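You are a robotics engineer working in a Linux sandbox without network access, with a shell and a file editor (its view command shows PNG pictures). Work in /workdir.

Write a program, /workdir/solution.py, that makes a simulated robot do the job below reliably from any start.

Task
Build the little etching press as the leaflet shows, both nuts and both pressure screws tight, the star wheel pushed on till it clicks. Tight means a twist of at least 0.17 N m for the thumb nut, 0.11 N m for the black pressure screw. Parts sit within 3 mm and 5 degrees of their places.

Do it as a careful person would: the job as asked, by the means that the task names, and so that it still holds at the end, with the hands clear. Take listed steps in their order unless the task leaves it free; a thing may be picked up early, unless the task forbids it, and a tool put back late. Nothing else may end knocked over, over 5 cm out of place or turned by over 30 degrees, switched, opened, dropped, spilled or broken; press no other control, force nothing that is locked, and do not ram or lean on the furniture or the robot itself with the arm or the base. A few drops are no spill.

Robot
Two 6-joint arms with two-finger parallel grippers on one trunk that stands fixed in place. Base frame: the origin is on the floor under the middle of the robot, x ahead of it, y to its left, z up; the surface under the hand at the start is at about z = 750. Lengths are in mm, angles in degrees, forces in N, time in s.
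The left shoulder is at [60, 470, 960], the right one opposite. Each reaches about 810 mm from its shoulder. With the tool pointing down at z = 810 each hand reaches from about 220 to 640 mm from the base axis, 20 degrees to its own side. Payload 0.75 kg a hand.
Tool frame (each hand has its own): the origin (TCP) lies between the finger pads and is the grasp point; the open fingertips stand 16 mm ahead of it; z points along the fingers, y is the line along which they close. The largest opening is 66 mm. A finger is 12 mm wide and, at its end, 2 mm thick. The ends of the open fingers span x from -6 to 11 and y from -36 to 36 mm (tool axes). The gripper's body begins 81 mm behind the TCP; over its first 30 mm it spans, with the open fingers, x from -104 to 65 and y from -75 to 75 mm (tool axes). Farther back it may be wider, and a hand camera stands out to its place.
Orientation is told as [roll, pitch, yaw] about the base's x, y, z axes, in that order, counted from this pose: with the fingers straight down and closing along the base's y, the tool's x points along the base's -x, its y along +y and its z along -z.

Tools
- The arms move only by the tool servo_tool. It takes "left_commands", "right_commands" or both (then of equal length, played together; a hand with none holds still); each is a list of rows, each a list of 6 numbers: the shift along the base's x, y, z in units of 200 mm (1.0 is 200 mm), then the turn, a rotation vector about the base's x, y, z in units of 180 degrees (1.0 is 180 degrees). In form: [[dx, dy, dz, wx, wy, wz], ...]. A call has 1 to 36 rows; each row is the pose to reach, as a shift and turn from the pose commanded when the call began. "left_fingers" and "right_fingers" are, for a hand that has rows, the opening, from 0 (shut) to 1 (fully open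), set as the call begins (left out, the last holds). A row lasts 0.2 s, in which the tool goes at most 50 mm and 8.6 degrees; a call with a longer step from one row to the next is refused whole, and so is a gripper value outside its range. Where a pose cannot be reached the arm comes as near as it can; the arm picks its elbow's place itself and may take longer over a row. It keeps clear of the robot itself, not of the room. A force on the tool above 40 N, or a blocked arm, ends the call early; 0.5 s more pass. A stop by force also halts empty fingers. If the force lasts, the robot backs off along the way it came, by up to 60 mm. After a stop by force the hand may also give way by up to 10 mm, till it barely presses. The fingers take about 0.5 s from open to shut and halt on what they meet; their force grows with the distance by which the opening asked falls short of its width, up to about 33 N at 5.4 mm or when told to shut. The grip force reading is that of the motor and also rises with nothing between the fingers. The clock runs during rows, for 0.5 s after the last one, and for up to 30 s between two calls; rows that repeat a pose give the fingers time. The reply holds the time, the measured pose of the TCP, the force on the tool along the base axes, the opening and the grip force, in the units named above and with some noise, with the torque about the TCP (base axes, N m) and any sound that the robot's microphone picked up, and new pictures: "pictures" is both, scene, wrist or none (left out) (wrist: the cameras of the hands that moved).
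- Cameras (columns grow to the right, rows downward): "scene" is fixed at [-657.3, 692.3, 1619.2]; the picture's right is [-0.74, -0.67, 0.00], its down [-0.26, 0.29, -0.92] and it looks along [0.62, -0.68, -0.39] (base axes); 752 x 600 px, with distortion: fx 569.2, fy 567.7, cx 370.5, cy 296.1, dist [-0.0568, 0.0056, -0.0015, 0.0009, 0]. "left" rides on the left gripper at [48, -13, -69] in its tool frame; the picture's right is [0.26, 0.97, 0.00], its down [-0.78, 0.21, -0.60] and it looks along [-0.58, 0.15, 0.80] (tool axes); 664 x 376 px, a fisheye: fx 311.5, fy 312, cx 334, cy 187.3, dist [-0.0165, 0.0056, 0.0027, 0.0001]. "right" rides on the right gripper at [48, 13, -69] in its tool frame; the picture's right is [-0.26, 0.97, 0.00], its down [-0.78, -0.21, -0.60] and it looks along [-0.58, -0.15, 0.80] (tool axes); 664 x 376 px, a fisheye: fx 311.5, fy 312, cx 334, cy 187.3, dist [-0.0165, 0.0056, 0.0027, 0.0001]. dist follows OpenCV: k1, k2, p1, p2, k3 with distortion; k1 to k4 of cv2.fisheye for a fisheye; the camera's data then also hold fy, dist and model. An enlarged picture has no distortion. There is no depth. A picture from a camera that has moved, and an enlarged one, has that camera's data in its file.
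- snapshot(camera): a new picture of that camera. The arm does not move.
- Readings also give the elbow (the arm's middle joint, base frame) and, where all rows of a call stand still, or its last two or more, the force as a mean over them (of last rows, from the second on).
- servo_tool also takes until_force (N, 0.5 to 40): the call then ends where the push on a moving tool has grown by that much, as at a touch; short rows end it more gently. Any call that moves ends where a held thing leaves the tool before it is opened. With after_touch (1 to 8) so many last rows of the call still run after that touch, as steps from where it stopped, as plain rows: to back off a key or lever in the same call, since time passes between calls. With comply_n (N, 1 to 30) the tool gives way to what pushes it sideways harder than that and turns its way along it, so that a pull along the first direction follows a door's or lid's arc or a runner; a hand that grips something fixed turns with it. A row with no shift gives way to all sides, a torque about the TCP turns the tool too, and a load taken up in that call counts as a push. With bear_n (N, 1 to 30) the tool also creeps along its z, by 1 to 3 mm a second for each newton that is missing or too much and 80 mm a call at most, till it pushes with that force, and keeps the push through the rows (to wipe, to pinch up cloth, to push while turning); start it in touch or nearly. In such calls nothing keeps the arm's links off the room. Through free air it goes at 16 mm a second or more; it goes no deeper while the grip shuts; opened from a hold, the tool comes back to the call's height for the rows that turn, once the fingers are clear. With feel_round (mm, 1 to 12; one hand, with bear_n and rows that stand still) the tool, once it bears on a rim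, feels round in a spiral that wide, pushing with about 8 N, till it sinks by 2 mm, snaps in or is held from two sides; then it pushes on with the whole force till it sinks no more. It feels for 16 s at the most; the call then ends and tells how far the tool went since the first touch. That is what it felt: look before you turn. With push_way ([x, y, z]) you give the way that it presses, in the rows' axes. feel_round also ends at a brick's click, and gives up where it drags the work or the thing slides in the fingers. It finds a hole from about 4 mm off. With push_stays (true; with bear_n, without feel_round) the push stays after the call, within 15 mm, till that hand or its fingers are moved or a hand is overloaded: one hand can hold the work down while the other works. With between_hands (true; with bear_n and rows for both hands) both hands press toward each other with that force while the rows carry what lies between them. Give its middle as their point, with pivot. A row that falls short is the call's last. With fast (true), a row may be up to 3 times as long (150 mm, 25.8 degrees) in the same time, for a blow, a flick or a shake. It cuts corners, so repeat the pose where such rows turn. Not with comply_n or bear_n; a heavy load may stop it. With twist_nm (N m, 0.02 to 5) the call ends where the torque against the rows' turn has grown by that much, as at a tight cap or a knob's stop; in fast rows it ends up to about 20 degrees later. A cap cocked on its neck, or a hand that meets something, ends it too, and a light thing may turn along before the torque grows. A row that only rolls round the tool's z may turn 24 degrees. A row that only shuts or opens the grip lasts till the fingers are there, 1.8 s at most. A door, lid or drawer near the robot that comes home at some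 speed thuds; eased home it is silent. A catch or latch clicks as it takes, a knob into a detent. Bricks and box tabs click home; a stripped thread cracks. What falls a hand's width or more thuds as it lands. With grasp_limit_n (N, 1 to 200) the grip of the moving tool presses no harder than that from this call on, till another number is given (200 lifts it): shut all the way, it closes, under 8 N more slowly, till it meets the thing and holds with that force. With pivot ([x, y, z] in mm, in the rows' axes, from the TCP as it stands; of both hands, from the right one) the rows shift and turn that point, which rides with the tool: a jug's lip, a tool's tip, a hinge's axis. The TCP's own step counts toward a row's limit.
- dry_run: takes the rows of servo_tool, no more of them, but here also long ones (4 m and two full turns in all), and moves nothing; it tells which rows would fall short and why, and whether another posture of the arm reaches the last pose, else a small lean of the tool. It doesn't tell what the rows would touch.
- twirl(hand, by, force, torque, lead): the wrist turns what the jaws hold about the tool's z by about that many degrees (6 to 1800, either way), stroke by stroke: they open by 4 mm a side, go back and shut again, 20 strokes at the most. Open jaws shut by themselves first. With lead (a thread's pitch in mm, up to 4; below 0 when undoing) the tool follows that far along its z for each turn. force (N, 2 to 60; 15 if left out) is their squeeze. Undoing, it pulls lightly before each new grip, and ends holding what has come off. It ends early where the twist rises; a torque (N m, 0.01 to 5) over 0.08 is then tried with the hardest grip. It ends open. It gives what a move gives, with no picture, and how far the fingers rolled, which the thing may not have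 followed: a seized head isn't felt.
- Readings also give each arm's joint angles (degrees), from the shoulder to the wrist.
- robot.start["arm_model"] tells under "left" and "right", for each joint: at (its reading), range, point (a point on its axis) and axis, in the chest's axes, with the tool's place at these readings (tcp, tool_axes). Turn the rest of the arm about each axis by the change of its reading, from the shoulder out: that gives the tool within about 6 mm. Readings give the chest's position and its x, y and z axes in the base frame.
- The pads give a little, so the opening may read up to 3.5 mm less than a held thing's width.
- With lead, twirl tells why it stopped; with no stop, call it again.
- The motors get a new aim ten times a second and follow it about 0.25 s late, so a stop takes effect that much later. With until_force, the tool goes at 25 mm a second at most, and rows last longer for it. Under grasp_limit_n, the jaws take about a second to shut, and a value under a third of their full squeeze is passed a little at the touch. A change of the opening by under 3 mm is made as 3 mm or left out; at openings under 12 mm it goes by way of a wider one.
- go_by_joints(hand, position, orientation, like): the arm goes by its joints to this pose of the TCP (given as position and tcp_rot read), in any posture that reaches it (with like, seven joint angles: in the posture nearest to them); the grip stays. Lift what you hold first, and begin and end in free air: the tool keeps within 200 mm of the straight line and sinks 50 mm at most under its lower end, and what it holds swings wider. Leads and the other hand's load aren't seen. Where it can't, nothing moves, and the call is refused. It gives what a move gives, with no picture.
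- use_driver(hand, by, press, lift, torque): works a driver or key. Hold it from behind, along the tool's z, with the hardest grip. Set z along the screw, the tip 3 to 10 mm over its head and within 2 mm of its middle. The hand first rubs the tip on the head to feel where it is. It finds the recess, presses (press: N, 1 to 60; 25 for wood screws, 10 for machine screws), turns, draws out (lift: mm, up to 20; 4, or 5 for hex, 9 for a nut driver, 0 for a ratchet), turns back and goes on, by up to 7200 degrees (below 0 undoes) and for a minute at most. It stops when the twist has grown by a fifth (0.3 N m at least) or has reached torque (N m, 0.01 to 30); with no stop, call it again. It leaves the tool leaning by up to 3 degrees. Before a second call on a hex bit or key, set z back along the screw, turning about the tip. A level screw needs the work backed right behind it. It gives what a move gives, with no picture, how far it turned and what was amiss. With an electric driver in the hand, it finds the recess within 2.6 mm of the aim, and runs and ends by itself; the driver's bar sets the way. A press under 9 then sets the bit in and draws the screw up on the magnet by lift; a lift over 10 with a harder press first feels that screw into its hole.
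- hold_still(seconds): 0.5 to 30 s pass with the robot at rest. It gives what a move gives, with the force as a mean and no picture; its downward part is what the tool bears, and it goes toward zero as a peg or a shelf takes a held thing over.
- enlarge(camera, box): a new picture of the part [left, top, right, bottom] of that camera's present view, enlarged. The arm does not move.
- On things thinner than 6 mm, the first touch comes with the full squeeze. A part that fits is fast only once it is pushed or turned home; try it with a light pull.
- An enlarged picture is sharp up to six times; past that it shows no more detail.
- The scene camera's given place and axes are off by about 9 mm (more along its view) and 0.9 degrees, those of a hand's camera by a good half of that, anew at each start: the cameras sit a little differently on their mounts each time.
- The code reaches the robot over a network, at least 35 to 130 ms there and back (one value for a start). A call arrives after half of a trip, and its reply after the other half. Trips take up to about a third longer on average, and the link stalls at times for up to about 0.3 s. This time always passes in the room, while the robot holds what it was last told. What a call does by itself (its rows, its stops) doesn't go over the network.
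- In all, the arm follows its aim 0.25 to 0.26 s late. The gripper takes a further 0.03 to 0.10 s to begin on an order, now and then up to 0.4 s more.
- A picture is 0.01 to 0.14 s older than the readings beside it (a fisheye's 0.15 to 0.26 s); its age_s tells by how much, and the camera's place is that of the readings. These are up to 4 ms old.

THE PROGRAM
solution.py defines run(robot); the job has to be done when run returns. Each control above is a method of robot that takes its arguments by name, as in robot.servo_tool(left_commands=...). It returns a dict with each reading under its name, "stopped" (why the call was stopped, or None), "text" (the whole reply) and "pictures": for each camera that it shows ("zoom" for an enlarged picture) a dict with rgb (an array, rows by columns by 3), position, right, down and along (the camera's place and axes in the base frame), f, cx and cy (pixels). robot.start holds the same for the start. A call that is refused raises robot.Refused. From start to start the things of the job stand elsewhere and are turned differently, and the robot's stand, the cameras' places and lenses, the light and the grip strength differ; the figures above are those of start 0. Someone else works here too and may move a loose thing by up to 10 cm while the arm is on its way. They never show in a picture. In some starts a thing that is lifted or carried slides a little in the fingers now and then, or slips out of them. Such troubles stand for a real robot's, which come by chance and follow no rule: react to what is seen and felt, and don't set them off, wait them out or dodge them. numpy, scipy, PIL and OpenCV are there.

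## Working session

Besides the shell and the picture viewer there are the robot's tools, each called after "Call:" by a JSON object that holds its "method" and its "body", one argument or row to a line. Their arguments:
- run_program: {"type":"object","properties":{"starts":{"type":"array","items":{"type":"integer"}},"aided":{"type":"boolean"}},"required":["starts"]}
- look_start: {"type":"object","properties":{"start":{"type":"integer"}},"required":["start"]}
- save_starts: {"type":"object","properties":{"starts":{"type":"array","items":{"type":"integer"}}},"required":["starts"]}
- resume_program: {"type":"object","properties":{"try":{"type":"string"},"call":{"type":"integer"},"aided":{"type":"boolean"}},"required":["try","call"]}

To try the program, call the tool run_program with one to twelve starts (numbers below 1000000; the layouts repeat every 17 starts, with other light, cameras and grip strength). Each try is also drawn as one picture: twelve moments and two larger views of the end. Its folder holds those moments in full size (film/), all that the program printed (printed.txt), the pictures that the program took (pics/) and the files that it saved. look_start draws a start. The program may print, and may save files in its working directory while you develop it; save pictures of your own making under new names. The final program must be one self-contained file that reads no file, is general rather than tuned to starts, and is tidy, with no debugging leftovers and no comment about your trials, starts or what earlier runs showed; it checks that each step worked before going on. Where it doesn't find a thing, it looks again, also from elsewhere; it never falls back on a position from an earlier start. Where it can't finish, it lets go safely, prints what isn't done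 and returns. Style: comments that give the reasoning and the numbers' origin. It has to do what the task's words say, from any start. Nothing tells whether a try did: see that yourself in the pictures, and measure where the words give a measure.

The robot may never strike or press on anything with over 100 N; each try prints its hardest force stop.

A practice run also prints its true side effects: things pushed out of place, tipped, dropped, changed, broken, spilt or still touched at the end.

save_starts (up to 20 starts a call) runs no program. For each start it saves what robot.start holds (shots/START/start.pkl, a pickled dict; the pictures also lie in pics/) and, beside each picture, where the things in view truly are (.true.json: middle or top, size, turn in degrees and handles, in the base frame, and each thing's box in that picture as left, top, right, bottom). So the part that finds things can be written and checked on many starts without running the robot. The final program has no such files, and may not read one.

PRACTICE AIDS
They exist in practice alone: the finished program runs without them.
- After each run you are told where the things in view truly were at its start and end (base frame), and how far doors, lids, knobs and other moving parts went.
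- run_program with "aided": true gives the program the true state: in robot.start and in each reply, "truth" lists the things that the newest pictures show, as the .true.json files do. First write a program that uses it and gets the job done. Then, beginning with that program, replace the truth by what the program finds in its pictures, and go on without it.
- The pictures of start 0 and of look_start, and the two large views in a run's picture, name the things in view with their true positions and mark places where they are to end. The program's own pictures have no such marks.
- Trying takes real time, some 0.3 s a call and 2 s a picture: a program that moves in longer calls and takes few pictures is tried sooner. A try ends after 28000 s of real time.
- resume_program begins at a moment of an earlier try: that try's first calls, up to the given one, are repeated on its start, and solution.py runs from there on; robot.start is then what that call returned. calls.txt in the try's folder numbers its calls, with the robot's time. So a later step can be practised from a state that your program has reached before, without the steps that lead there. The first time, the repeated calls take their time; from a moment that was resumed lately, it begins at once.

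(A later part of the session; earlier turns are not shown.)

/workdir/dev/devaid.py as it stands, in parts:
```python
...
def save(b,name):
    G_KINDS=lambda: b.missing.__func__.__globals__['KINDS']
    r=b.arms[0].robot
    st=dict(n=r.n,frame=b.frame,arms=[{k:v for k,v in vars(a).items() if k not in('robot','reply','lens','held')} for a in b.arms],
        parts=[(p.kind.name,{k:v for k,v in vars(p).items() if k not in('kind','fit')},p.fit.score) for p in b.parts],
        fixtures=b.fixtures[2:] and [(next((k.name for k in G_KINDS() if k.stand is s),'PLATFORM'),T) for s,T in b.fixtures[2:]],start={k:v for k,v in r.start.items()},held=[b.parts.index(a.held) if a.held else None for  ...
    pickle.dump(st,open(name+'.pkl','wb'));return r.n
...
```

```bash
cd /workdir; ls runs/058_start208/pics/*.png | awk -F/ '{print $4}' | sort -n | tail -90 | tr '\n' ' '; echo; sed -n '480,630p' runs/058_start208/calls.txt | awk '{printf "%s:%s:%s ",$1,$2,substr($4,1,3)}'
```

```text
484_right.png 488_right.png 489_right.png 499_right.png 502_right.png 503_right.png 504_right.png 505_right.png 508_right.png 509_zoom.png 512_right.png 513_zoom.png 517_right.png 518_right.png 521_right.png 522_zoom.png 525_right.png 526_zoom.png 529_right.png 530_zoom.png 533_right.png 534_zoom.png 537_right.png 538_zoom.png 541_right.png 542_zoom.png 545_right.png 546_zoom.png 550_right.png 551_zoom.png 554_right.png 555_zoom.png 558_right.png 559_zoom.png 562_right.png 563_right.png 566_right.png 567_zoom.png 571_right.png 572_zoom.png 575_right.png 576_zoom.png 579_right.png 580_zoom.png 584_right.png 585_zoom.png 588_right.png 589_right.png 592_right.png 593_right.png 596_right.png 597_zoom.png 600_right.png 601_right.png 604_right.png 605_zoom.png 608_right.png 609_zoom.png 612_right.png 613_zoom.png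 617_right.png 618_zoom.png 621_right.png 622_zoom.png 625_right.png 626_right.png 629_right.png 630_right.png 633_right.png 634_zoom.png 637_right.png 638_zoom.png 643_right.png 644_right.png 647_zoom.png 651_zoom.png 652_right.png 653_zoom.png 656_right.png 657_right.png 660_right.png 661_zoom.png 664_right.png 665_zoom.png 668_right.png 669_right.png 672_right.png 673_zoom.png 676_right.png 677_zoom.png 
480:724.1:dry 481:726.6:ser 482:726.7:sna 483:726.9:enl 484:728.8:dry 485:731.8:ser 486:731.8:sna 487:732.0:enl 488:733.8:dry 489:736.5:ser 490:736.6:sna 491:736.7:enl 492:738.3:dry 493:740.8:ser 494:740.9:sna 495:741.0:enl 496:742.7:dry 497:747.9:ser 498:748.0:sna 499:748.1:enl 500:749.4:dry 501:752.9:ser 502:753.0:sna 503:753.2:enl 504:754.6:dry 505:757.8:ser 506:757.8:sna 507:758.0:enl 508:759.5:dry 509:761.8:ser 510:761.9:sna 511:762.1:enl 512:763.3:dry 513:765.7:ser 514:765.8:sna 515:766.0:sna 516:767.1:dry 517:772.5:ser 518:772.5:sna 519:772.7:enl 520:774.7:go_ 521:774.8:dry 522:777.3:ser 523:777.4:sna 524:777.5:enl 525:779.2:dry 526:784.7:ser 527:784.8:sna 528:784.9:enl 529:786.5:dry 530:791.1:ser 531:791.1:sna 532:791.3:enl 533:793.3:dry 534:797.1:ser 535:797.2:sna 536:797.4:enl 537:799.2:dry 538:802.2:ser 539:802.3:sna 540:802.4:sna 541:803.8:dry 542:807.6:ser 543:807.7:sna 544:807.9:sna 545:809.0:dry 546:811.5:ser 547:811.6:sna 548:811.7:enl 549:813.2:dry 550:815.4:ser 551:815.4:sna 552:815.6:sna 553:816.6:dry 554:819.0:ser 555:819.0:sna 556:819.2:enl 557:820.9:dry 558:826.5:ser 559:826.5:sna 560:826.7:enl 561:828.5:dry 562:831.3:ser 563:831.4:sna 564:831.5:enl 565:833.4:dry 566:836.8:ser 567:836.9:sna 568:837.0:enl 569:838.7:dry 570:842.1:ser 571:842.2:sna 572:842.3:enl 573:843.6:dry 574:846.6:ser 575:846.7:sna 576:846.8:sna 577:847.9:dry 578:850.9:ser 579:851.0:sna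 580:851.2:sna 581:852.5:dry 582:855.0:ser 583:855.1:sna 584:855.3:enl 585:856.8:dry 586:859.8:ser 587:859.9:sna 588:860.0:enl 589:862.3:ser 590:862.4:dry 591:867.0:ser 592:871.6:ser 593:871.6:sna 594:872.3:sna 595:873.2:dry 596:875.8:ser 597:875.9:enl 598:877.1:dry 599:880.9:ser 600:880.9:enl 601:882.4:sna 602:882.6:enl 603:884.4:dry 604:887.2:ser 605:887.2:sna 606:887.4:sna 607:888.6:dry 608:891.8:ser 609:891.9:sna 610:892.0:enl 611:893.8:dry 612:896.6:ser 613:896.6:sna 614:896.8:enl 615:898.6:dry 616:901.8:ser 617:901.8:sna 618:902.0:sna 619:903.2:dry 620:905.5:ser 621:905.6:sna 622:905.8:enl 623:907.5:dry 624:910.3:ser 625:910.4:sna 626:910.5:enl 627:912.0:dry 628:915.2:ser 629:915.4:dry 630:920.0:ser 
```

```bash
cd /workdir; cat > dev/mont.py <<'E'
import sys,glob,os
from PIL import Image,ImageDraw
d,lo,hi=sys.argv[1],int(sys.argv[2]),int(sys.argv[3]);n=int(sys.argv[4]) if len(sys.argv)>4 else 5
F=sorted((int(os.path.basename(f).split('_')[0]),f) for f in glob.glob(f'/workdir/runs/{d}/pics/*.png'))
F=[(k,f) for k,f in F if lo<=k<=hi and ('zoom' not in f or len(sys.argv)>5)]
w=1600//n;h=w*376//664
M=Image.new('RGB',(w*n,h*((len(F)+n-1)//n)))
for i,(k,f) in enumerate(F):
    im=Image.open(f).convert('RGB');im.thumbnail((w,h));ImageDraw.Draw(im).text((2,2),str(k),fill='yellow');M.paste(im,(i%n*w,i//n*h))
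M.save('/tmp/m.png');print(len(F))
E
python dev/mont.py 058_start208 430 535 5; sed -n '380,480p' runs/058_start208/calls.txt | awk '{printf "%s:%s:%s ",$1,$2,substr($4,1,3)}'
```

```text
28
380:567.5:ser 381:568.9:ser 382:570.7:ser 383:572.0:ser 384:572.1:sna 385:573.2:ser 386:575.7:ser 387:575.9:sna 388:576.2:dry 389:580.6:ser 390:581.6:ser 391:581.7:dry 392:587.9:ser 393:588.0:sna 394:590.6:ser 395:590.7:sna 396:591.5:sna 397:592.4:dry 398:595.6:ser 399:595.6:enl 400:597.0:dry 401:602.3:ser 402:603.1:ser 403:603.2:dry 404:606.8:ser 405:606.9:sna 406:609.5:ser 407:609.6:sna 408:611.9:ser 409:613.5:ser 410:614.9:ser 411:617.3:ser 412:617.4:sna 413:619.4:dry 414:624.8:ser 415:630.4:ser 416:630.5:sna 417:632.3:ser 418:633.7:ser 419:635.1:ser 420:636.9:ser 421:638.5:ser 422:638.5:sna 423:639.4:ser 424:642.0:ser 425:642.0:sna 426:642.4:dry 427:649.0:ser 428:649.8:ser 429:649.9:dry 430:655.9:ser 431:656.0:sna 432:658.7:ser 433:658.8:sna 434:661.1:ser 435:662.7:ser 436:664.1:ser 437:665.6:ser 438:667.9:ser 439:668.0:sna 440:668.8:dry 441:674.4:ser 442:674.5:sna 443:677.6:sna 444:679.1:ser 445:680.5:ser 446:682.1:ser 447:683.8:ser 448:686.0:ser 449:687.4:ser 450:689.6:ser 451:691.8:ser 452:693.5:ser 453:693.6:sna 454:695.0:ser 455:697.5:ser 456:697.6:sna 457:697.8:sna 458:698.2:sna 459:698.3:sna 460:699.6:dry 461:702.3:ser 462:702.4:sna 463:702.5:enl 464:703.9:dry 465:706.6:ser 466:706.7:sna 467:706.9:enl 468:708.5:dry 469:713.5:ser 470:713.6:sna 471:713.7:sna 472:715.0:dry 473:718.0:ser 474:718.1:sna 475:718.2:enl 476:719.5:dry 477:722.5:ser 478:722.5:sna 479:722.7:enl 480:724.1:dry 
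```

View /tmp/m.png

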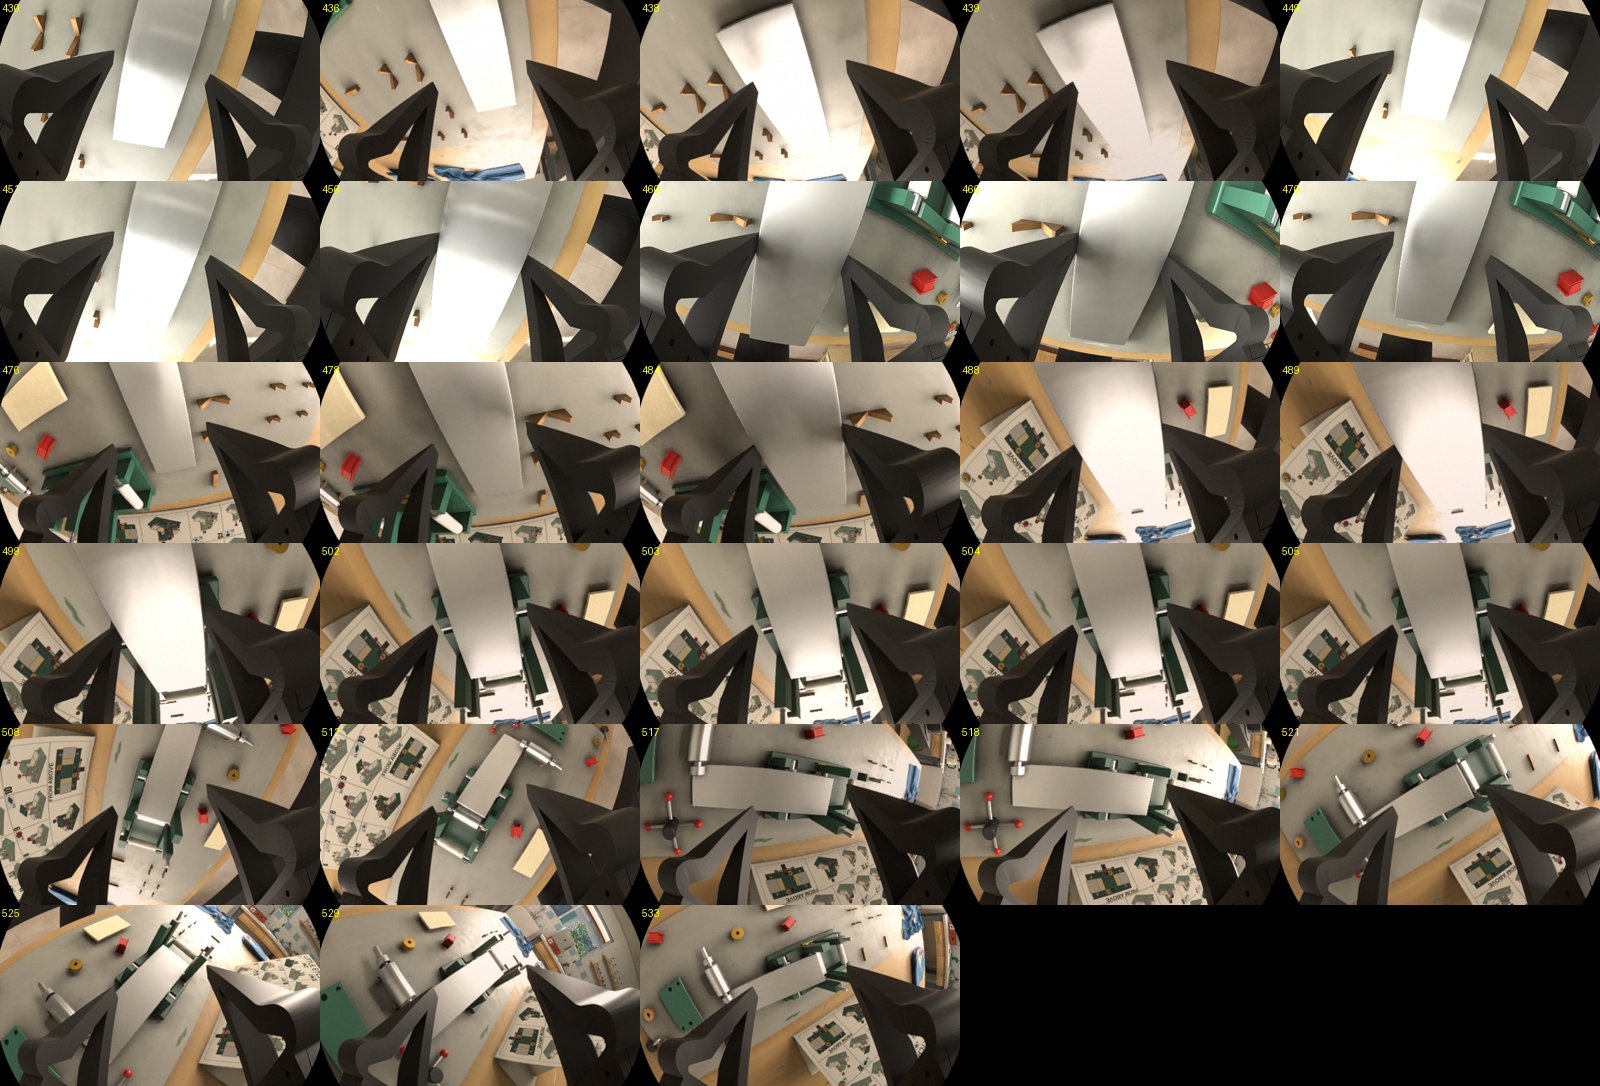

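```bash
cd /workdir; grep -n "^BED = " -A8 src/30_models.py; grep -n "^class Kind" -A32 src/30_models.py | tail -24; cat src/70_plan.py; for d in runs/05[45]_start*; do echo -n "${d:5} "; awk '/SAVED left guide/{f=1} /SAVED bed/{f=0} f' $d/notes.txt | grep "gauge bed" | head -1 | cut -d'|' -f2; done
```

```text
207:BED = Kind('bed', 1, Shape(plate(29, 100, 8, .5, .5), pitch=2), 'pale', grid([-20, 20], [-80, -40, 0, 40, 80], [7]),
208-           [(SAME, 180)], HALF_TURN, [(58, pinches([(0, 0, 4.5)], X, FROM_ABOVE, 1.5))], stand=plinth(29, 100),
209-           sure=.65, weight=3.)
210-FELT = Kind('felt', 1, Shape(plate(27, 55.2, 5, .5, .5), pitch=2), 'pale', grid([-20, 20], [-45, -20, 0, 20, 45], [4]),
211-            [(SAME, 180)], HALF_TURN, [(54, pinches([(0, 43, 2.5)], X, FROM_ABOVE, 1.5))], squeeze=14,
212-            stand=plinth(27, 55), sure=.65)
213-CROSSHEAD = Kind('crosshead', 1,
214-                 Shape(plate(48.1, 29, 8, 1, 0),
215-                       rings=[((s * CHEEK, y, 8), r) for s in (-1, 1) for y, r in ((-s * STUD, 3.5), (0, 4.25))]),
124-    def __init__(self, name, count, shape, colour, tinted, rests, alike, holds=(), squeeze=200, stand=(0, None),
125-                 sure=.5, weight=0.):
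126-        self.name, self.count, self.shape = name, count, shape
127-        self.squeeze, self.sure, self.weight = squeeze, sure, weight
128-        self.colour, self.tinted, (self.raised, self.stand) = colour, np.array(tinted, float), stand
129-        self.alike, self.round = np.array(alike), len(alike) > 4
130-        self.rests = [(pose(-at(R, shape.middle) * [1, 1, 0] - at(R, shape.corners)[:, 2].min() * Z) @ R, period)
131-                      for R, period in rests]
132-        if holds:
133-            self.grips = np.vstack([grips for _, grips in holds])
134-            self.widths, self.risks = np.vstack([[(w, 1.5 * k)] * len(grips) for k, (w, grips) in enumerate(holds)]).T
135-            free = [not shape.holds(P, 8).any() for P in at(self.grips, hand_skin((48, 0, -69)))]
136-            self.grips, self.widths, self.risks = self.grips[free], self.widths[free], self.risks[free]
137-
138-    def lying(self, pitch, steady=False):
139-        """Its poses on a level at the origin, at yaws this far apart; steady ones rest squarely."""
140-        return np.vstack([turn(Z, np.arange(0, period, pitch)) @ T for T, period in self.rests
141-                          if not steady or abs(T[2, :3]).max() > .999])
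142-
143-
144-def block_shape(flat, peak):
145-    """A bearing block: a core with a V seat, 20 x 12.8, between two flanges that straddle a cheek.
146-    Its flat end and the peaks of its V are at these heights."""
147-    up = np.sign(peak - flat)


# ---------------------------------------------------------------------------------------------
# Choosing arm and grip. Where no single grip serves both to take a part and to seat it, the part
# is put down on the way, turned over or nearer to the other arm, and taken anew.
# ---------------------------------------------------------------------------------------------
BACK = 30.      # the open hand comes and goes along its own axis from this far
SPARE = 10.     # and opens this much wider than the part
LEG = 5.        # the cost of one more putting down and taking up, in the units of strain()


class Places:
    """Poses at which a part may be taken or let go, with a cost for each. It comes and goes along
    `way`, and is free of everything `entry` mm out. For a seat, `home` is where it is to end, `within`
    so many mm and degrees; it may take a `push` (N) to get there."""

    def __init__(self, poses, entry=12., costs=0., way=Z, home=None, within=(2.6, 4), push=0):
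        self.poses, self.way, self.home, self.within, self.push = np.reshape(poses, (-1, 4, 4)), way, home, within, push
        self.out = np.outer(np.broadcast_to(entry, len(self.poses)) + 14, way)
        self.costs = np.broadcast_to(costs, len(self.poses))

    def on(self, T):
        """These seats, with the frame at T."""
        return Places(T @ self.poses, length(self.out) - 14, self.costs, T[:3, :3] @ self.way, T @ self.home,
                      self.within, self.push)


def rate(bench, arm, site, alike, places, grips, widths, graze=0):
    """By place and grip (a tool pose in the part's axes): the cost, and the tool's pose. The weights are
    a matter of judgement: a cost of 1 is a lean of 60 degrees, or a joint near its end. As a last
    resort the hand may use up `graze` mm of its margins."""
    tools = places.poses[:, None, None] @ alike @ grips[:, None]
    lean, tilt = angle(tools[..., :3, 2], -Z), abs(angle(tools[..., :3, 1], Z) - 90)
    cost = (lean / 60) ** 2 + (tilt / (25 if places.home is None else 45)) ** 2 + places.costs[:, None, None]
    cost += np.maximum(0, -tools[..., 2, 0]) ** 2       # a camera under the hand sees little of the place
    index = np.argwhere((lean < 88) & (tilt < 58))
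    i, j, k = index.T
    T, sums = tools[i, j, k], cost[i, j, k]
    q = arm.joints(T)
    sums += strain(q)
    if places.push:     # the posture that gives way least can push hardest
        sums += .35 * length((forward(q + arm.yielding(q, -places.push * places.way)) - forward(q))[:, :3, 3])
    for out, back in ((1, 0), (.5, 0), (0, BACK)):
        ok = np.isfinite(sums)
        other = arm.joints(pose(out * places.out[i[ok]]) @ T[ok] @ pose(-back * Z))
        sums[ok] += np.where(abs(other - q[ok]).max(-1) < 70, .3 * strain(other), np.inf)
    for width in np.unique(widths):
        for back, spare in ((0, SPARE), (0, 0), (8, SPARE), (18, SPARE), (BACK, SPARE)):
            ok = np.isfinite(sums) & (widths[j] == width)
            room = site.room(arm, T[ok] @ pose(-back * Z), min(width + spare, OPEN), least=-graze)
            sums[ok] += np.where(room > -graze, .3 * (room < 1.5) + 20 * (room <= 0), np.inf)
    for culprit, failed in bench.failures:
        if culprit is arm:
            apart = length(T[:, :3, 3] - failed[:3, 3]) / 40 + length(T[:, :3, :3] - failed[:3, :3]).sum(-1)
            sums += 4 * np.exp(-apart ** 2)
    cost[:] = np.inf
    cost[i, j, k] = sums
    i, j = np.indices(cost.shape[:2])
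    return cost.min(2), tools[i, j, cost.argmin(2)]


def free_poses(site, kind, middle):
    """Poses in which the part could be put down on the board: for each way of lying some roomy spots,
    those near the middle between the arms first."""
    to_things = cv2.distanceTransform((site.heights <= BOARD_TOP).astype(np.uint8), cv2.DIST_L2, 3)
    to_edge = cv2.distanceTransform((site.heights > TABLE_TOP).astype(np.uint8), cv2.DIST_L2, 3)
    gaps = np.minimum(np.minimum(to_things, 3 * to_edge - 10), 45)
    spots, poses = np.array(grid(range(*BOARD[:2], 10), range(*BOARD[2:], 10), [BOARD_TOP])), []
    for T in kind.lying(30 if kind.shape.radius < 50 else 15, steady=True):
        outline = at(T, kind.shape.sketch(at(inv(T), 500 * Z))[0])[:, :2]
        P = spots[:, None, :2] + np.vstack([outline, outline[::2] / 2]) - site.CORNER
        room = gaps[tuple(P.astype(int).T)].min(0)
        merit = np.where(room > 9, room - length(spots - middle) / 12, -np.inf)
        for _ in range(9):
            if np.isfinite(merit.max()):
                poses.append(pose(spots[merit.argmax()]) @ T)
                merit[length(spots - poses[-1][:3, 3]) < 70] = -np.inf
    return poses


class Plan:
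    """The cheapest way for a part to one of the seats, with at most two stops; without seats, to any stop."""

    def __init__(self, bench, part, seats, shelves=()):
        self.bench, self.part, self.site = bench, part, bench.site(part)
        self.seats, self.shelves, self.stops = seats, shelves, None
        if seats:
            self.finish = np.vstack([self.table(seat.on(bench.frame)) for seat in seats]).min(0)
        else:
            self.add_stops()

    def table(self, places, graze=0):
        """The costs by place, arm and grip."""
        kind = self.part.kind
        return np.stack([rate(self.bench, arm, self.site, kind.alike, places, kind.grips, kind.widths, graze)[0]
                         for arm in self.bench.arms], 1) + kind.risks

    def add_stops(self):
        """Works out what the rest of the way costs from each stop, and by each arm and grip."""
        kind = self.part.kind
        middle = sum(arm.told_foot[:3, 3] for arm in self.bench.arms) / 2 * [0, 1, 0] - 100 * X
        poses = free_poses(self.site, kind, middle)
        # A round part on its side may roll away: a roller far, a nut or screw in a small circle.
        rolls = [kind.round * (abs(T[2, 2]) < .5) * ((5 if kind.raised else 1.5) + 2 * near_edge(T[:3, 3], 50))
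                 for T in poses]
        rolls += [0] * len(self.shelves)
        poses, rest = np.array([*poses, *self.shelves]), np.array(rolls)
        tables = np.vstack([self.table(Places(some)) for some in np.array_split(poses, len(poses) // 40 + 1)])
        if not self.seats:
            self.finish = (tables + rest[:, None, None]).min(0)
        self.onward = self.finish
        for _ in range(2 if self.seats else 0):
            rest = LEG + np.array(rolls) + (tables + self.onward).min((1, 2))
            self.onward = np.minimum(self.finish, (tables + rest[:, None, None]).min(0))
        self.stops = Places(poses, costs=np.minimum(rest, 99))      # a useless stop still frees the hand

    def taking(self):
        """The cost, the arm to take the part with, the tool's pose in the part's axes, the width there."""
        kind, here = self.part.kind, Places(self.part.T, self.part.entry)
        graze = 3 * (kind in self.bench.tumbled | self.bench.cramped)
        first = self.table(here, graze)[0]
        costs = first + self.finish
        if self.seats and not costs.min() < first.min() + self.finish.min() + LEG:
            self.add_stops()
            costs = first + self.onward
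        note('plan', kind.name, self.part.middle(), 'take', first.min(1), 'finish', self.finish.min(1), 'direct', (first + self.finish).min(1), 'best', costs.min(1))  # DEV
        i, j = np.unravel_index(costs.argmin(), costs.shape)
        arm = self.bench.arms[i]
        tool = rate(self.bench, arm, self.site, kind.alike, here, kind.grips[[j]], kind.widths[[j]], graze)[1][0, 0]
        return costs.min(), arm, inv(self.part.T) @ tool, kind.widths[j]

    def putting(self, arm):
        """Where to put the part, as it really sits in the hand: the places, which of them, the tool's pose."""
        part = self.part

        def best(places):
            grips, widths = inv(part.grip)[None], np.r_[part.width]
            costs, tools = rate(self.bench, arm, self.site, part.kind.alike, places, grips, widths)
            return costs.min(), places, costs.argmin(), tools[costs.argmin(), 0]

        self.site = self.bench.site(part)
        options = [best(seat.on(self.bench.frame)) for seat in self.seats]
        if self.stops is None and all(option[0] >= self.finish.min() + 2 * LEG for option in options):
            self.add_stops()
        for fall in (0, 3, 7, 12) if self.stops else ():       # a part that has swung may have to fall the last bit
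            if not fall or all(np.isinf(option[0]) for option in options):
                options.append(best(Places(pose(fall * Z) @ self.stops.poses, costs=self.stops.costs)))
        cost, places, i, tool = min(options, key=lambda option: option[0])
        note('put', [round(float(o[0]), 1) for o in options], places.home is not None, places.poses[i][:3, 3], 'lean', angle(tool[:3, 2], -Z))  # DEV
        if not np.isfinite(cost):
            raise Trouble(f'there is no place for the {part.kind.name} as it is held')
        return places, i, tool
054_start119    gauge bed 1.58 -57.3 0.17
054_start120    gauge bed 0.96 44.34 -0.21
054_start121    gauge bed -0.74 57.92 0.19
054_start122    gauge bed 0.02 45.87 0.17
054_start123    gauge bed -0.98 -57.59 -0.29
054_start124    gauge bed 0.63 43.98 -0.18
054_start125    gauge bed 0.19 46.24 -0.16
054_start126    gauge bed 0.89 56.55 -0.53
054_start127    gauge bed -0.59 56.68 0.41
054_start128    gauge bed 1.27 57.79 0.39
054_start129    gauge bed -0.17 59.19 0.03
054_start130    gauge bed -0.61 -59.61 -0.02
055_start131    gauge bed -2.29 55.6 -0.07
055_start132    gauge bed 1.34 57.06 0.38
055_start133    gauge bed -1.97 59.83 -0.12
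055_start134    gauge bed 0.8 56.49 -0.03
055_start135    gauge bed -0.86 45.47 -0.19
055_start136    gauge bed 0.97 -58.91 0.21
055_start137    gauge bed -0.41 45.32 0.02
055_start140    gauge bed 1.52 -58.88 0.27
055_start141    gauge bed -1.05 44.47 -0.07
055_start145    gauge bed -0.53 56.91 -0.04
055_start153    gauge bed 1.63 -59.19 0.3
055_start157    gauge bed -1.49 -58.63 -0.31
```

```bash
cd /workdir; cat src/60_search.py
```

```text
# ---------------------------------------------------------------------------------------------
# Finding the loose parts and keeping track of them.
# ---------------------------------------------------------------------------------------------
class Part:
    def __init__(self, kind, T, fit=None):
        self.kind, self.T, self.fit = kind, T, fit
        self.grip = self.width = None       # while it is held: its pose in the tool's axes, its width there
        self.untouched, self.seated, self.clicked = True, False, False
        self.entry = 12.                    # how far it has to be lifted to be free
        self.level = None                   # the height of the bed or felt, once it is seen to lie in the press

    def middle(self):
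        return at(self.T, self.kind.shape.middle)

    def covers(self, P, grow=3):
        return self.kind.shape.holds(at(inv(self.T), np.atleast_2d(P)), grow)

    def meets(self, other):
        inner = at(other.T, .8 * other.kind.shape.corners + .2 * other.kind.shape.middle)
        return self.covers(inner, 0).mean() > .1 or self.covers(other.middle(), 0)[0]


def convincing(kind, fit, picture):
    """Whether the fit is the part. Glare can hide its colour, so a very clear outline does without."""
    uv = picture.pixels(at(fit.T, kind.tinted))
    uv = uv[picture.shows(uv)]
    tinted = len(uv) and picture.sample(picture.colour(kind.colour), uv).mean() > .5
    return fit.score > (kind.sure if tinted else max(kind.sure, .72)) and fit.weakest > .28


def in_view(shape, T, picture, blockers=()):
    """The share of the shape's edges that the picture shows."""
    P = at(T, shape.sketch(at(inv(T), picture.camera[:3, 3]))[0])
    seen = picture.shows(picture.pixels(P))
    for other, place in blockers:
        seen &= ~other.hides(at(inv(place), P), at(inv(place), picture.camera[:3, 3]))
    return seen.mean()


def on_table(P):
    """Where a part could lie: the table ends 35 mm before the board, and the leaflet stands behind it."""
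    x, y = P[..., 0], abs(P[..., 1])
    return (x > BOARD[0] - 35) & (x < np.where(y > 215, 320, 143)) & (y < REACH - 40)


def guesses(kind, spot, picture, within, tumbled=False):
    """The likeliest poses of such a part near the spot, with their scores, best first. One that has
    tumbled may be propped up on anything."""
    flat = kind.lying(7.5 if kind.shape.radius > 40 and not tumbled else 15)
    around = np.array(grid([-1, 1], [-1, 1], [0]))
    levels = ground(spot + around * min(kind.shape.radius + 4, 45))
    poses = [pose(z * Z) @ flat for z in {*levels, *(levels + kind.raised * (levels == BOARD_TOP))}]
    if np.ptp(levels) and not kind.raised:      # it may lean on the board's edge, one end on the table
        slopes = np.c_[[2.5, 4.5, 6.5]] / kind.shape.radius * 1.4
        leaning = turn(np.cross(levels @ around, Z), np.degrees(np.arctan(slopes)))
        poses += list(pose((TABLE_TOP + 5) * Z) @ leaning @ flat)
    for heading in range(0, 360, 45) if tumbled else ():
        tilted = np.vstack(turn(at(turn(Z, heading), X), np.c_[[13, 27]]) @ flat)
        lift = ground(spot) - at(tilted, kind.shape.corners)[..., 2].min(1)
        poses.append(pose(np.outer(lift, Z) - at(tilted, kind.shape.middle) * [1, 1, 0]) @ tilted)
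    return slide(kind.shape, pose(spot * [1, 1, 0]) @ np.vstack(poses), picture, within)


def fit_lying(kind, T, picture, span, blockers=(), thorough=False, tumbled=False):
    """Fits a part that lies on something. Near the board's edge it may be well tilted."""
    at_edge = np.ptp(ground(at(T, kind.shape.corners * 1.2))) > 0 and not kind.raised
    rise, tilt = (6, 10) if tumbled else (3, 8) if at_edge else (1, 4) if kind is SCREW else (1, 1)
    doubt = [10, 10, rise, tilt, tilt, 10]
    fit = Fit(kind.shape, T, picture, doubt, span, blockers)
    return polish(kind.shape, fit, picture, doubt, blockers, T) if thorough and fit.score > .4 else fit


def big_roller(fit, picture, blockers):
    """Which big roller a fit of the lower one shows. The two differ only in 21 mm of shaft, so that is
    looked for at each end: it scores over 0.45 where it is, else about 0.05. None if an end is hidden."""
    ends = [Fit(UPPER.shape, fit.T @ R, picture, [.5] * 6, 1, blockers) for R in (SAME, UPSIDE_DOWN)]
    longer = max(ends, key=lambda end: end.beyond(-Z, 49, 30))
    if longer.beyond(-Z, 49, 30) > .3:
        return Part(UPPER, longer.T, longer)
    return Part(LOWER, fit.T, fit) if all((end.points[:, 2] < -49).sum() > 30 for end in ends) else None


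def seeds(picture, kinds, tumbled):
    """Spots worth a closer look, each with the kinds that could lie there."""
    eye, found = picture.camera[:3, 3], []
    for colour in {kind.colour for kind in kinds} - {'pale'} | ({'black'} if STAR in kinds else set()):
        mask = cv2.morphologyEx(picture.colour(colour).astype(np.uint8), cv2.MORPH_CLOSE, np.ones((3, 3)))
        _, _, stats, centres = cv2.connectedComponentsWithStats(cv2.morphologyEx(mask, cv2.MORPH_OPEN, np.ones((4, 4))))
        spots = picture.on_plane(centres[1:], 5)
        for spot, area in zip(spots, stats[1:, 4] * (length(spots - eye) / picture.f[0]) ** 2):
            rivals = [k for k in KINDS if ('black' if k is STAR else k.colour) == colour      # the star by its hub
                      and 60 < area < 3 * k.shape.radius ** 2 + 300 and (k is not BUSH or ground(spot) == BOARD_TOP)]
            if set(rivals) & set(kinds) and on_table(spot) and length(spot - eye) < 450:
                if any(k in tumbled or guesses(k, spot, picture, 16 + k.shape.radius / 4)[0][0] > .3 for k in rivals):
                    found.append((spot, rivals))
    # Steel and felt have no colour to go by, so their outlines are tried all over the picture.
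    pale = [k for k in KINDS if k.colour == 'pale']
    cells = np.array(grid(range(-220, 320, 60), range(-660, 680, 60), [10.]))
    cells = cells[picture.shows(picture.pixels(cells), 20) & (length(cells - eye) < 430) & on_table(cells)]
    for kind in [k for k in pale if k in kinds]:
        hits = [slide(kind.shape, pose(cell * [1, 1, 0]) @ kind.lying(7.5), picture, 36) for cell in cells]
        for _, poses in sorted(hits, key=lambda hit: -hit[0][0])[:kind.count + 2]:
            tilt = 10 if kind in tumbled else 1
            fit = Fit(kind.shape, poses[0], picture, [10, 10, 6, tilt, tilt, 10], 7)
            if fit.score > kind.sure - .1 * (kind in tumbled) and on_table(at(fit.T, .8 * kind.shape.corners)).all():
                found.append((at(fit.T, kind.shape.middle), pale))
    return sorted(found, key=lambda seed: length(seed[0] - eye))


class Bench:
    """The two arms, and all that is known to stand before them."""

    def __init__(self, robot):
        self.arms = [Arm(robot, 'left'), Arm(robot, 'right')]
        self.parts, self.frame = [], SAME
        self.fixtures = [(LEAFLET, SAME), (walls(REACH), SAME)]
        self.failures = []      # (arm, tool pose) of tries that went wrong, so that the next try differs
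        self.trying, self.lost_at = None, np.zeros(3)
        self.tumbled = set()    # kinds of which one has fallen
        self.cramped = set()    # kinds of which one has had no room for the fingers

    def solids(self, without=None):
        return [(FRAME, self.frame)] + [(p.kind.shape, p.T) for p in self.parts if p is not without and p.grip is None]

    def site(self, without=None, also=()):
        stands = [(p.kind.stand, p.T) for p in self.parts if p.kind.raised and p.untouched]
        return Site([*self.solids(without), *self.fixtures, *stands, *also])

    def blockers(self, part, eye):
        """The solids that may hide some of the part from the eye."""
        shape = part.kind.shape
        sight = between(part.middle(), eye, 15)
        return [(other, T) for other, T in self.solids(part) + [(SLAB, SAME)] * bool(ground(part.middle()) < BOARD_TOP)
                if length(sight - at(T, other.middle)).min() < other.radius + shape.radius]

    def of(self, kind):
        """The known parts of that kind, the surest first."""
        return sorted((p for p in self.parts if p.kind is kind), key=lambda p: -p.fit.score - p.seated)

    def missing(self):
        return [k for k in KINDS if len(self.of(k)) < k.count]

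    def use(self, arm):
        """Takes the other arm out of this one's way."""
        for other in self.arms:
            if other is not arm:
                park(other, self.site())
        return arm

    def get_bearings(self):
        """Until the frame is found, the hands stay over anything that could stand on the table, and
        hardly farther out than the shoulders."""
        unknown = Site([(Shape([box(-499, 399, -849, 849, 0, 140)], pitch=900), SAME), (walls(520), SAME)])
        left, right = self.arms
        park(left, unknown)
        for arm in (right, left):
            find_frame(arm, unknown)
            calibrate(arm, self.site())
            park(arm, self.site())
        a, b = (at(arm.told_foot, arm.errors[:3]) for arm in self.arms)
        base = pose((a + b) / 2) @ turn(Z, np.degrees(np.arctan2(b[0] - a[0], a[1] - b[1]))) \
            @ pose(-(left.shoulder + right.shoulder)[:3, 3] / 2)
        self.fixtures.append((PLATFORM, base))
        note('base', as_step(base))  # DEV

    def move_frame(self, T):
        T = levelled(T, 0)
        for part in self.parts:
            if part.seated:
                part.T = T @ inv(self.frame) @ part.T
        self.frame = T

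    def track_frame(self, arm, insist=False):
        """The frame stands loose, and a few newtons make it creep. This looks where it is now, if it is
        in view; where it is not as expected, from farther off. True if the hand has stayed where it was."""
        shape = CAPPED if any(p.seated and p.kind is CROSSHEAD for p in self.parts) else FRAME
        for tries in range(4):
            picture = arm.zoom(at(self.frame, FRAME.middle), 180) if tries else arm.snapshot()
            built = [(p.kind.shape, p.T) for p in self.parts if p.seated and p.kind is not CROSSHEAD]
            if arm.held:
                built.append((arm.held.kind.shape, arm.tool(picture.q) @ arm.held.grip))
            starts = [(self.frame, span) for span in (1.5, 5)]
            if tries:
                turned = self.frame @ turn(Z, np.arange(-30, 31, 3))
                starts += [(T, 5) for T in slide(shape, turned, picture, 110)[1][:6]]       # someone may move it 100 mm
            fits = [Fit(shape, T, picture, [span, span, .3, .1, .1, span], span, built) for T, span in starts]
            fit = max(fits, key=lambda fit: fit.score)
            note('  track', [round(float(f.score), 2) for f in fits], fit.count, as_step(fit.T), truth(arm, Kind('frame', 1, FRAME, '', [], [], []), fit.T))  # DEV
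            keep(picture, shape, fit.T, 'track', built, self.frame)  # DEV
            if fit.score > .5 and fit.count > 150:
                self.move_frame(fit.T)
                return tries == 0
            if fits[0].count < 250 and not (insist or tries):
                return True
            site = self.site()
            q = views(arm, site, at(self.frame, FRAME.middle), (280, 380), 40, 1000)
            travel_to_best(arm, site, q, 3 * (effort(q, arm.q) < 1))
        raise Trouble('the press frame cannot be made out')

    def match(self, kind, spot, picture, within):
        """The part of that kind that the picture shows near the spot, if it does."""
        model, tumbled = LOWER if kind is UPPER else kind, kind in self.tumbled
        scores, poses = guesses(model, spot, picture, within, tumbled)
        frame, starts = [(FRAME, self.frame)] if length(spot) < 260 else [], []
        for T in poses[scores > .28]:       # the best few for each side that may be up
            same_side = sum(T[2, :3] @ other[2, :3] > .99 for other in starts)
            if len(starts) < 12 and same_side < (4 if len(starts) < 6 else 2):
                starts.append(T)
        fits = [fit_lying(model, T, picture, 4, frame, False, tumbled) for T in starts]
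        fits.sort(key=lambda fit: -fit.evidence)
        for fit in fits[:1] + [fit for fit in fits if fit.T[2, :3] @ fits[0].T[2, :3] < .8][:1]:
            fits.append(fit_lying(model, fit.T, picture, 1, frame, True, tumbled))
        if kind in (BED, FELT) and fits:
            fits.append(lengthwise(kind.shape, max(fits, key=lambda fit: fit.evidence), picture, frame))
        fits = [fit for fit in fits if convincing(model, fit, picture) and (fit.score > .64 or not tumbled)
                and in_view(model.shape, fit.T, picture, frame) > .8]
        best = max(fits, key=lambda fit: fit.evidence, default=None)
        part = best and (big_roller(best, picture, frame) if model is LOWER else Part(kind, best.T, best))
        return part if part and part.kind is kind else None

    def adopt(self, part, picture):
        """Notes the part, unless something known explains that place in the picture as well."""
        known = [p for p in self.parts if p.grip is None and (p.meets(part) or part.meets(p))]
        if any(p.seated or fit_lying(p.kind, p.T, picture, 3).evidence > .97 * part.fit.evidence for p in known):
            return
        note('  adopt', part.kind.name, part.middle(), part.fit.score, int(part.fit.evidence), [p.kind.name for p in known])  # DEV
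        self.parts = [p for p in self.parts if p not in known] + [part]

    def identify(self, arm, spot, rivals):
        """Has a closer look at the spot and notes the parts that explain it best."""
        picture = arm.zoom(spot, max(k.shape.radius for k in rivals) + 22)
        found = [self.match(kind, spot, picture, 16 + kind.shape.radius / 4) for kind in rivals]
        note('identify', spot, [(k.name[:5], p and (round(float(p.fit.score), 2), int(p.fit.evidence))) for k, p in zip(rivals, found)])  # DEV
        for part in sorted(filter(None, found), key=lambda p: -p.fit.evidence):
            self.adopt(part, picture)

    def scan(self, arm, picture, kinds):
        """Looks through a picture for parts of these kinds that are not yet known."""
        done = []
        for spot, rivals in seeds(picture, kinds, self.tumbled):
            up = unit(picture.camera[:3, 3] - spot)
            sight = between(spot - 15 * up, spot + 45 * up, 3)      # the seed's height is not known
            known = [p for p in self.parts if p.grip is None and p.covers(sight).any()
                     and (p.seated or p.fit.score > .58 and len(self.of(p.kind)) <= p.kind.count)]
            if not (any(p.kind in rivals or p.kind.shape.radius > 40 for p in known)
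                    or FRAME.holds(at(inv(self.frame), sight), 2).any()
                    or any(length(spot - s) < 15 and r == rivals for s, r in done)):
                done.append((spot, rivals))
                self.identify(arm, spot, rivals)

    def look_over(self, arm, spot, kinds):
        """Searches the table round the spot from high enough to pass over anything unknown."""
        site = self.site()
        q = views(self.use(arm), site, spot, (260, 320), 45, 2000)
        q = q[at(arm.tool(q), np.vstack([arm.skin, FINGERTIP]))[..., 2].min(1) > 140]
        if travel_to_best(arm, site, q, angle(arm.camera(q)[:, :3, 2], -Z) / 8):
            self.scan(arm, arm.snapshot(), kinds)

    def nearest_arm(self, spot):
        return min(self.arms, key=lambda arm: length(spot - arm.told_foot[:3, 3]))

    def survey(self):
        """Each hand looks over its side of the table; while something is missing, also between those
        looks and farther out."""
        for k, y in enumerate(range(480, -481, -160)):
            for x in (-180, 50)[::(-1) ** k]:
                self.look_over(self.nearest_arm(np.array([x, y, 0])), np.array([x, y, 0.]), KINDS)
        self.search(lambda: [k for k in self.missing() if k is not BUSH], self.arms[1].tool()[:3, 3])
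        self.parts = [p for k in KINDS for n, p in enumerate(self.of(k)) if n < k.count or p.fit.score > k.sure + .1]

    def search(self, wanted, near):
        """Looks from ever new places, beginning near that point, until no kind is wanted any more."""
        spots = np.array(grid([-200, -70, 60, 200], range(-560, 561, 160), [0.]))
        spots = list(np.vstack([near * [1, 1, 0], spots[on_table(spots)]]))
        while wanted() and spots:
            near = spots.pop(np.argmin(length(np.array(spots) - near)))
            self.look_over(self.nearest_arm(near), near, wanted())

    def lose(self, part):
        if not part.seated and part in self.parts:
            self.parts.remove(part)
            self.lost_at = part.middle()

    def loose(self, kind):
        """The parts of that kind that are yet to be built in, the surest ones if too many were seen.
        It searches for them first if need be."""
        for _ in range(3):
            self.search(lambda: [kind] if kind in self.missing() else [], self.lost_at)
            if kind in self.missing():
                self.tumbled.add(kind)
        parts = [p for p in self.of(kind)[:kind.count] if not p.seated]
        if not parts:
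            raise Hopeless(f'the {kind.name} is nowhere to be seen')
        return parts
```

```bash
cd /workdir/runs/058_start208/pics; python -c "
from PIL import Image
M=Image.new('RGB',(1328,376*3))
for i,n in enumerate(['484_right','489_right','499_right','502_right','505_right','508_right']): M.paste(Image.open(n+'.png'),(i%2*664,i//2*376))
M.save('/tmp/m.png')"; cat 502_right.json | tr -d ' \n' | cut -c1-600
```

```text
{"position":[499.4,-308.5,913.8],"right":[-0.9713,0.2212,0.0869],"down":[0.2149,0.6616,0.7185],"along":[0.1014,0.7166,-0.6902],"f":311.5,"cx":334.0,"cy":187.3,"fy":312.0,"dist":[-0.0165,0.0056,0.0027,0.0001],"model":"fisheye","age_s":0.238}
```

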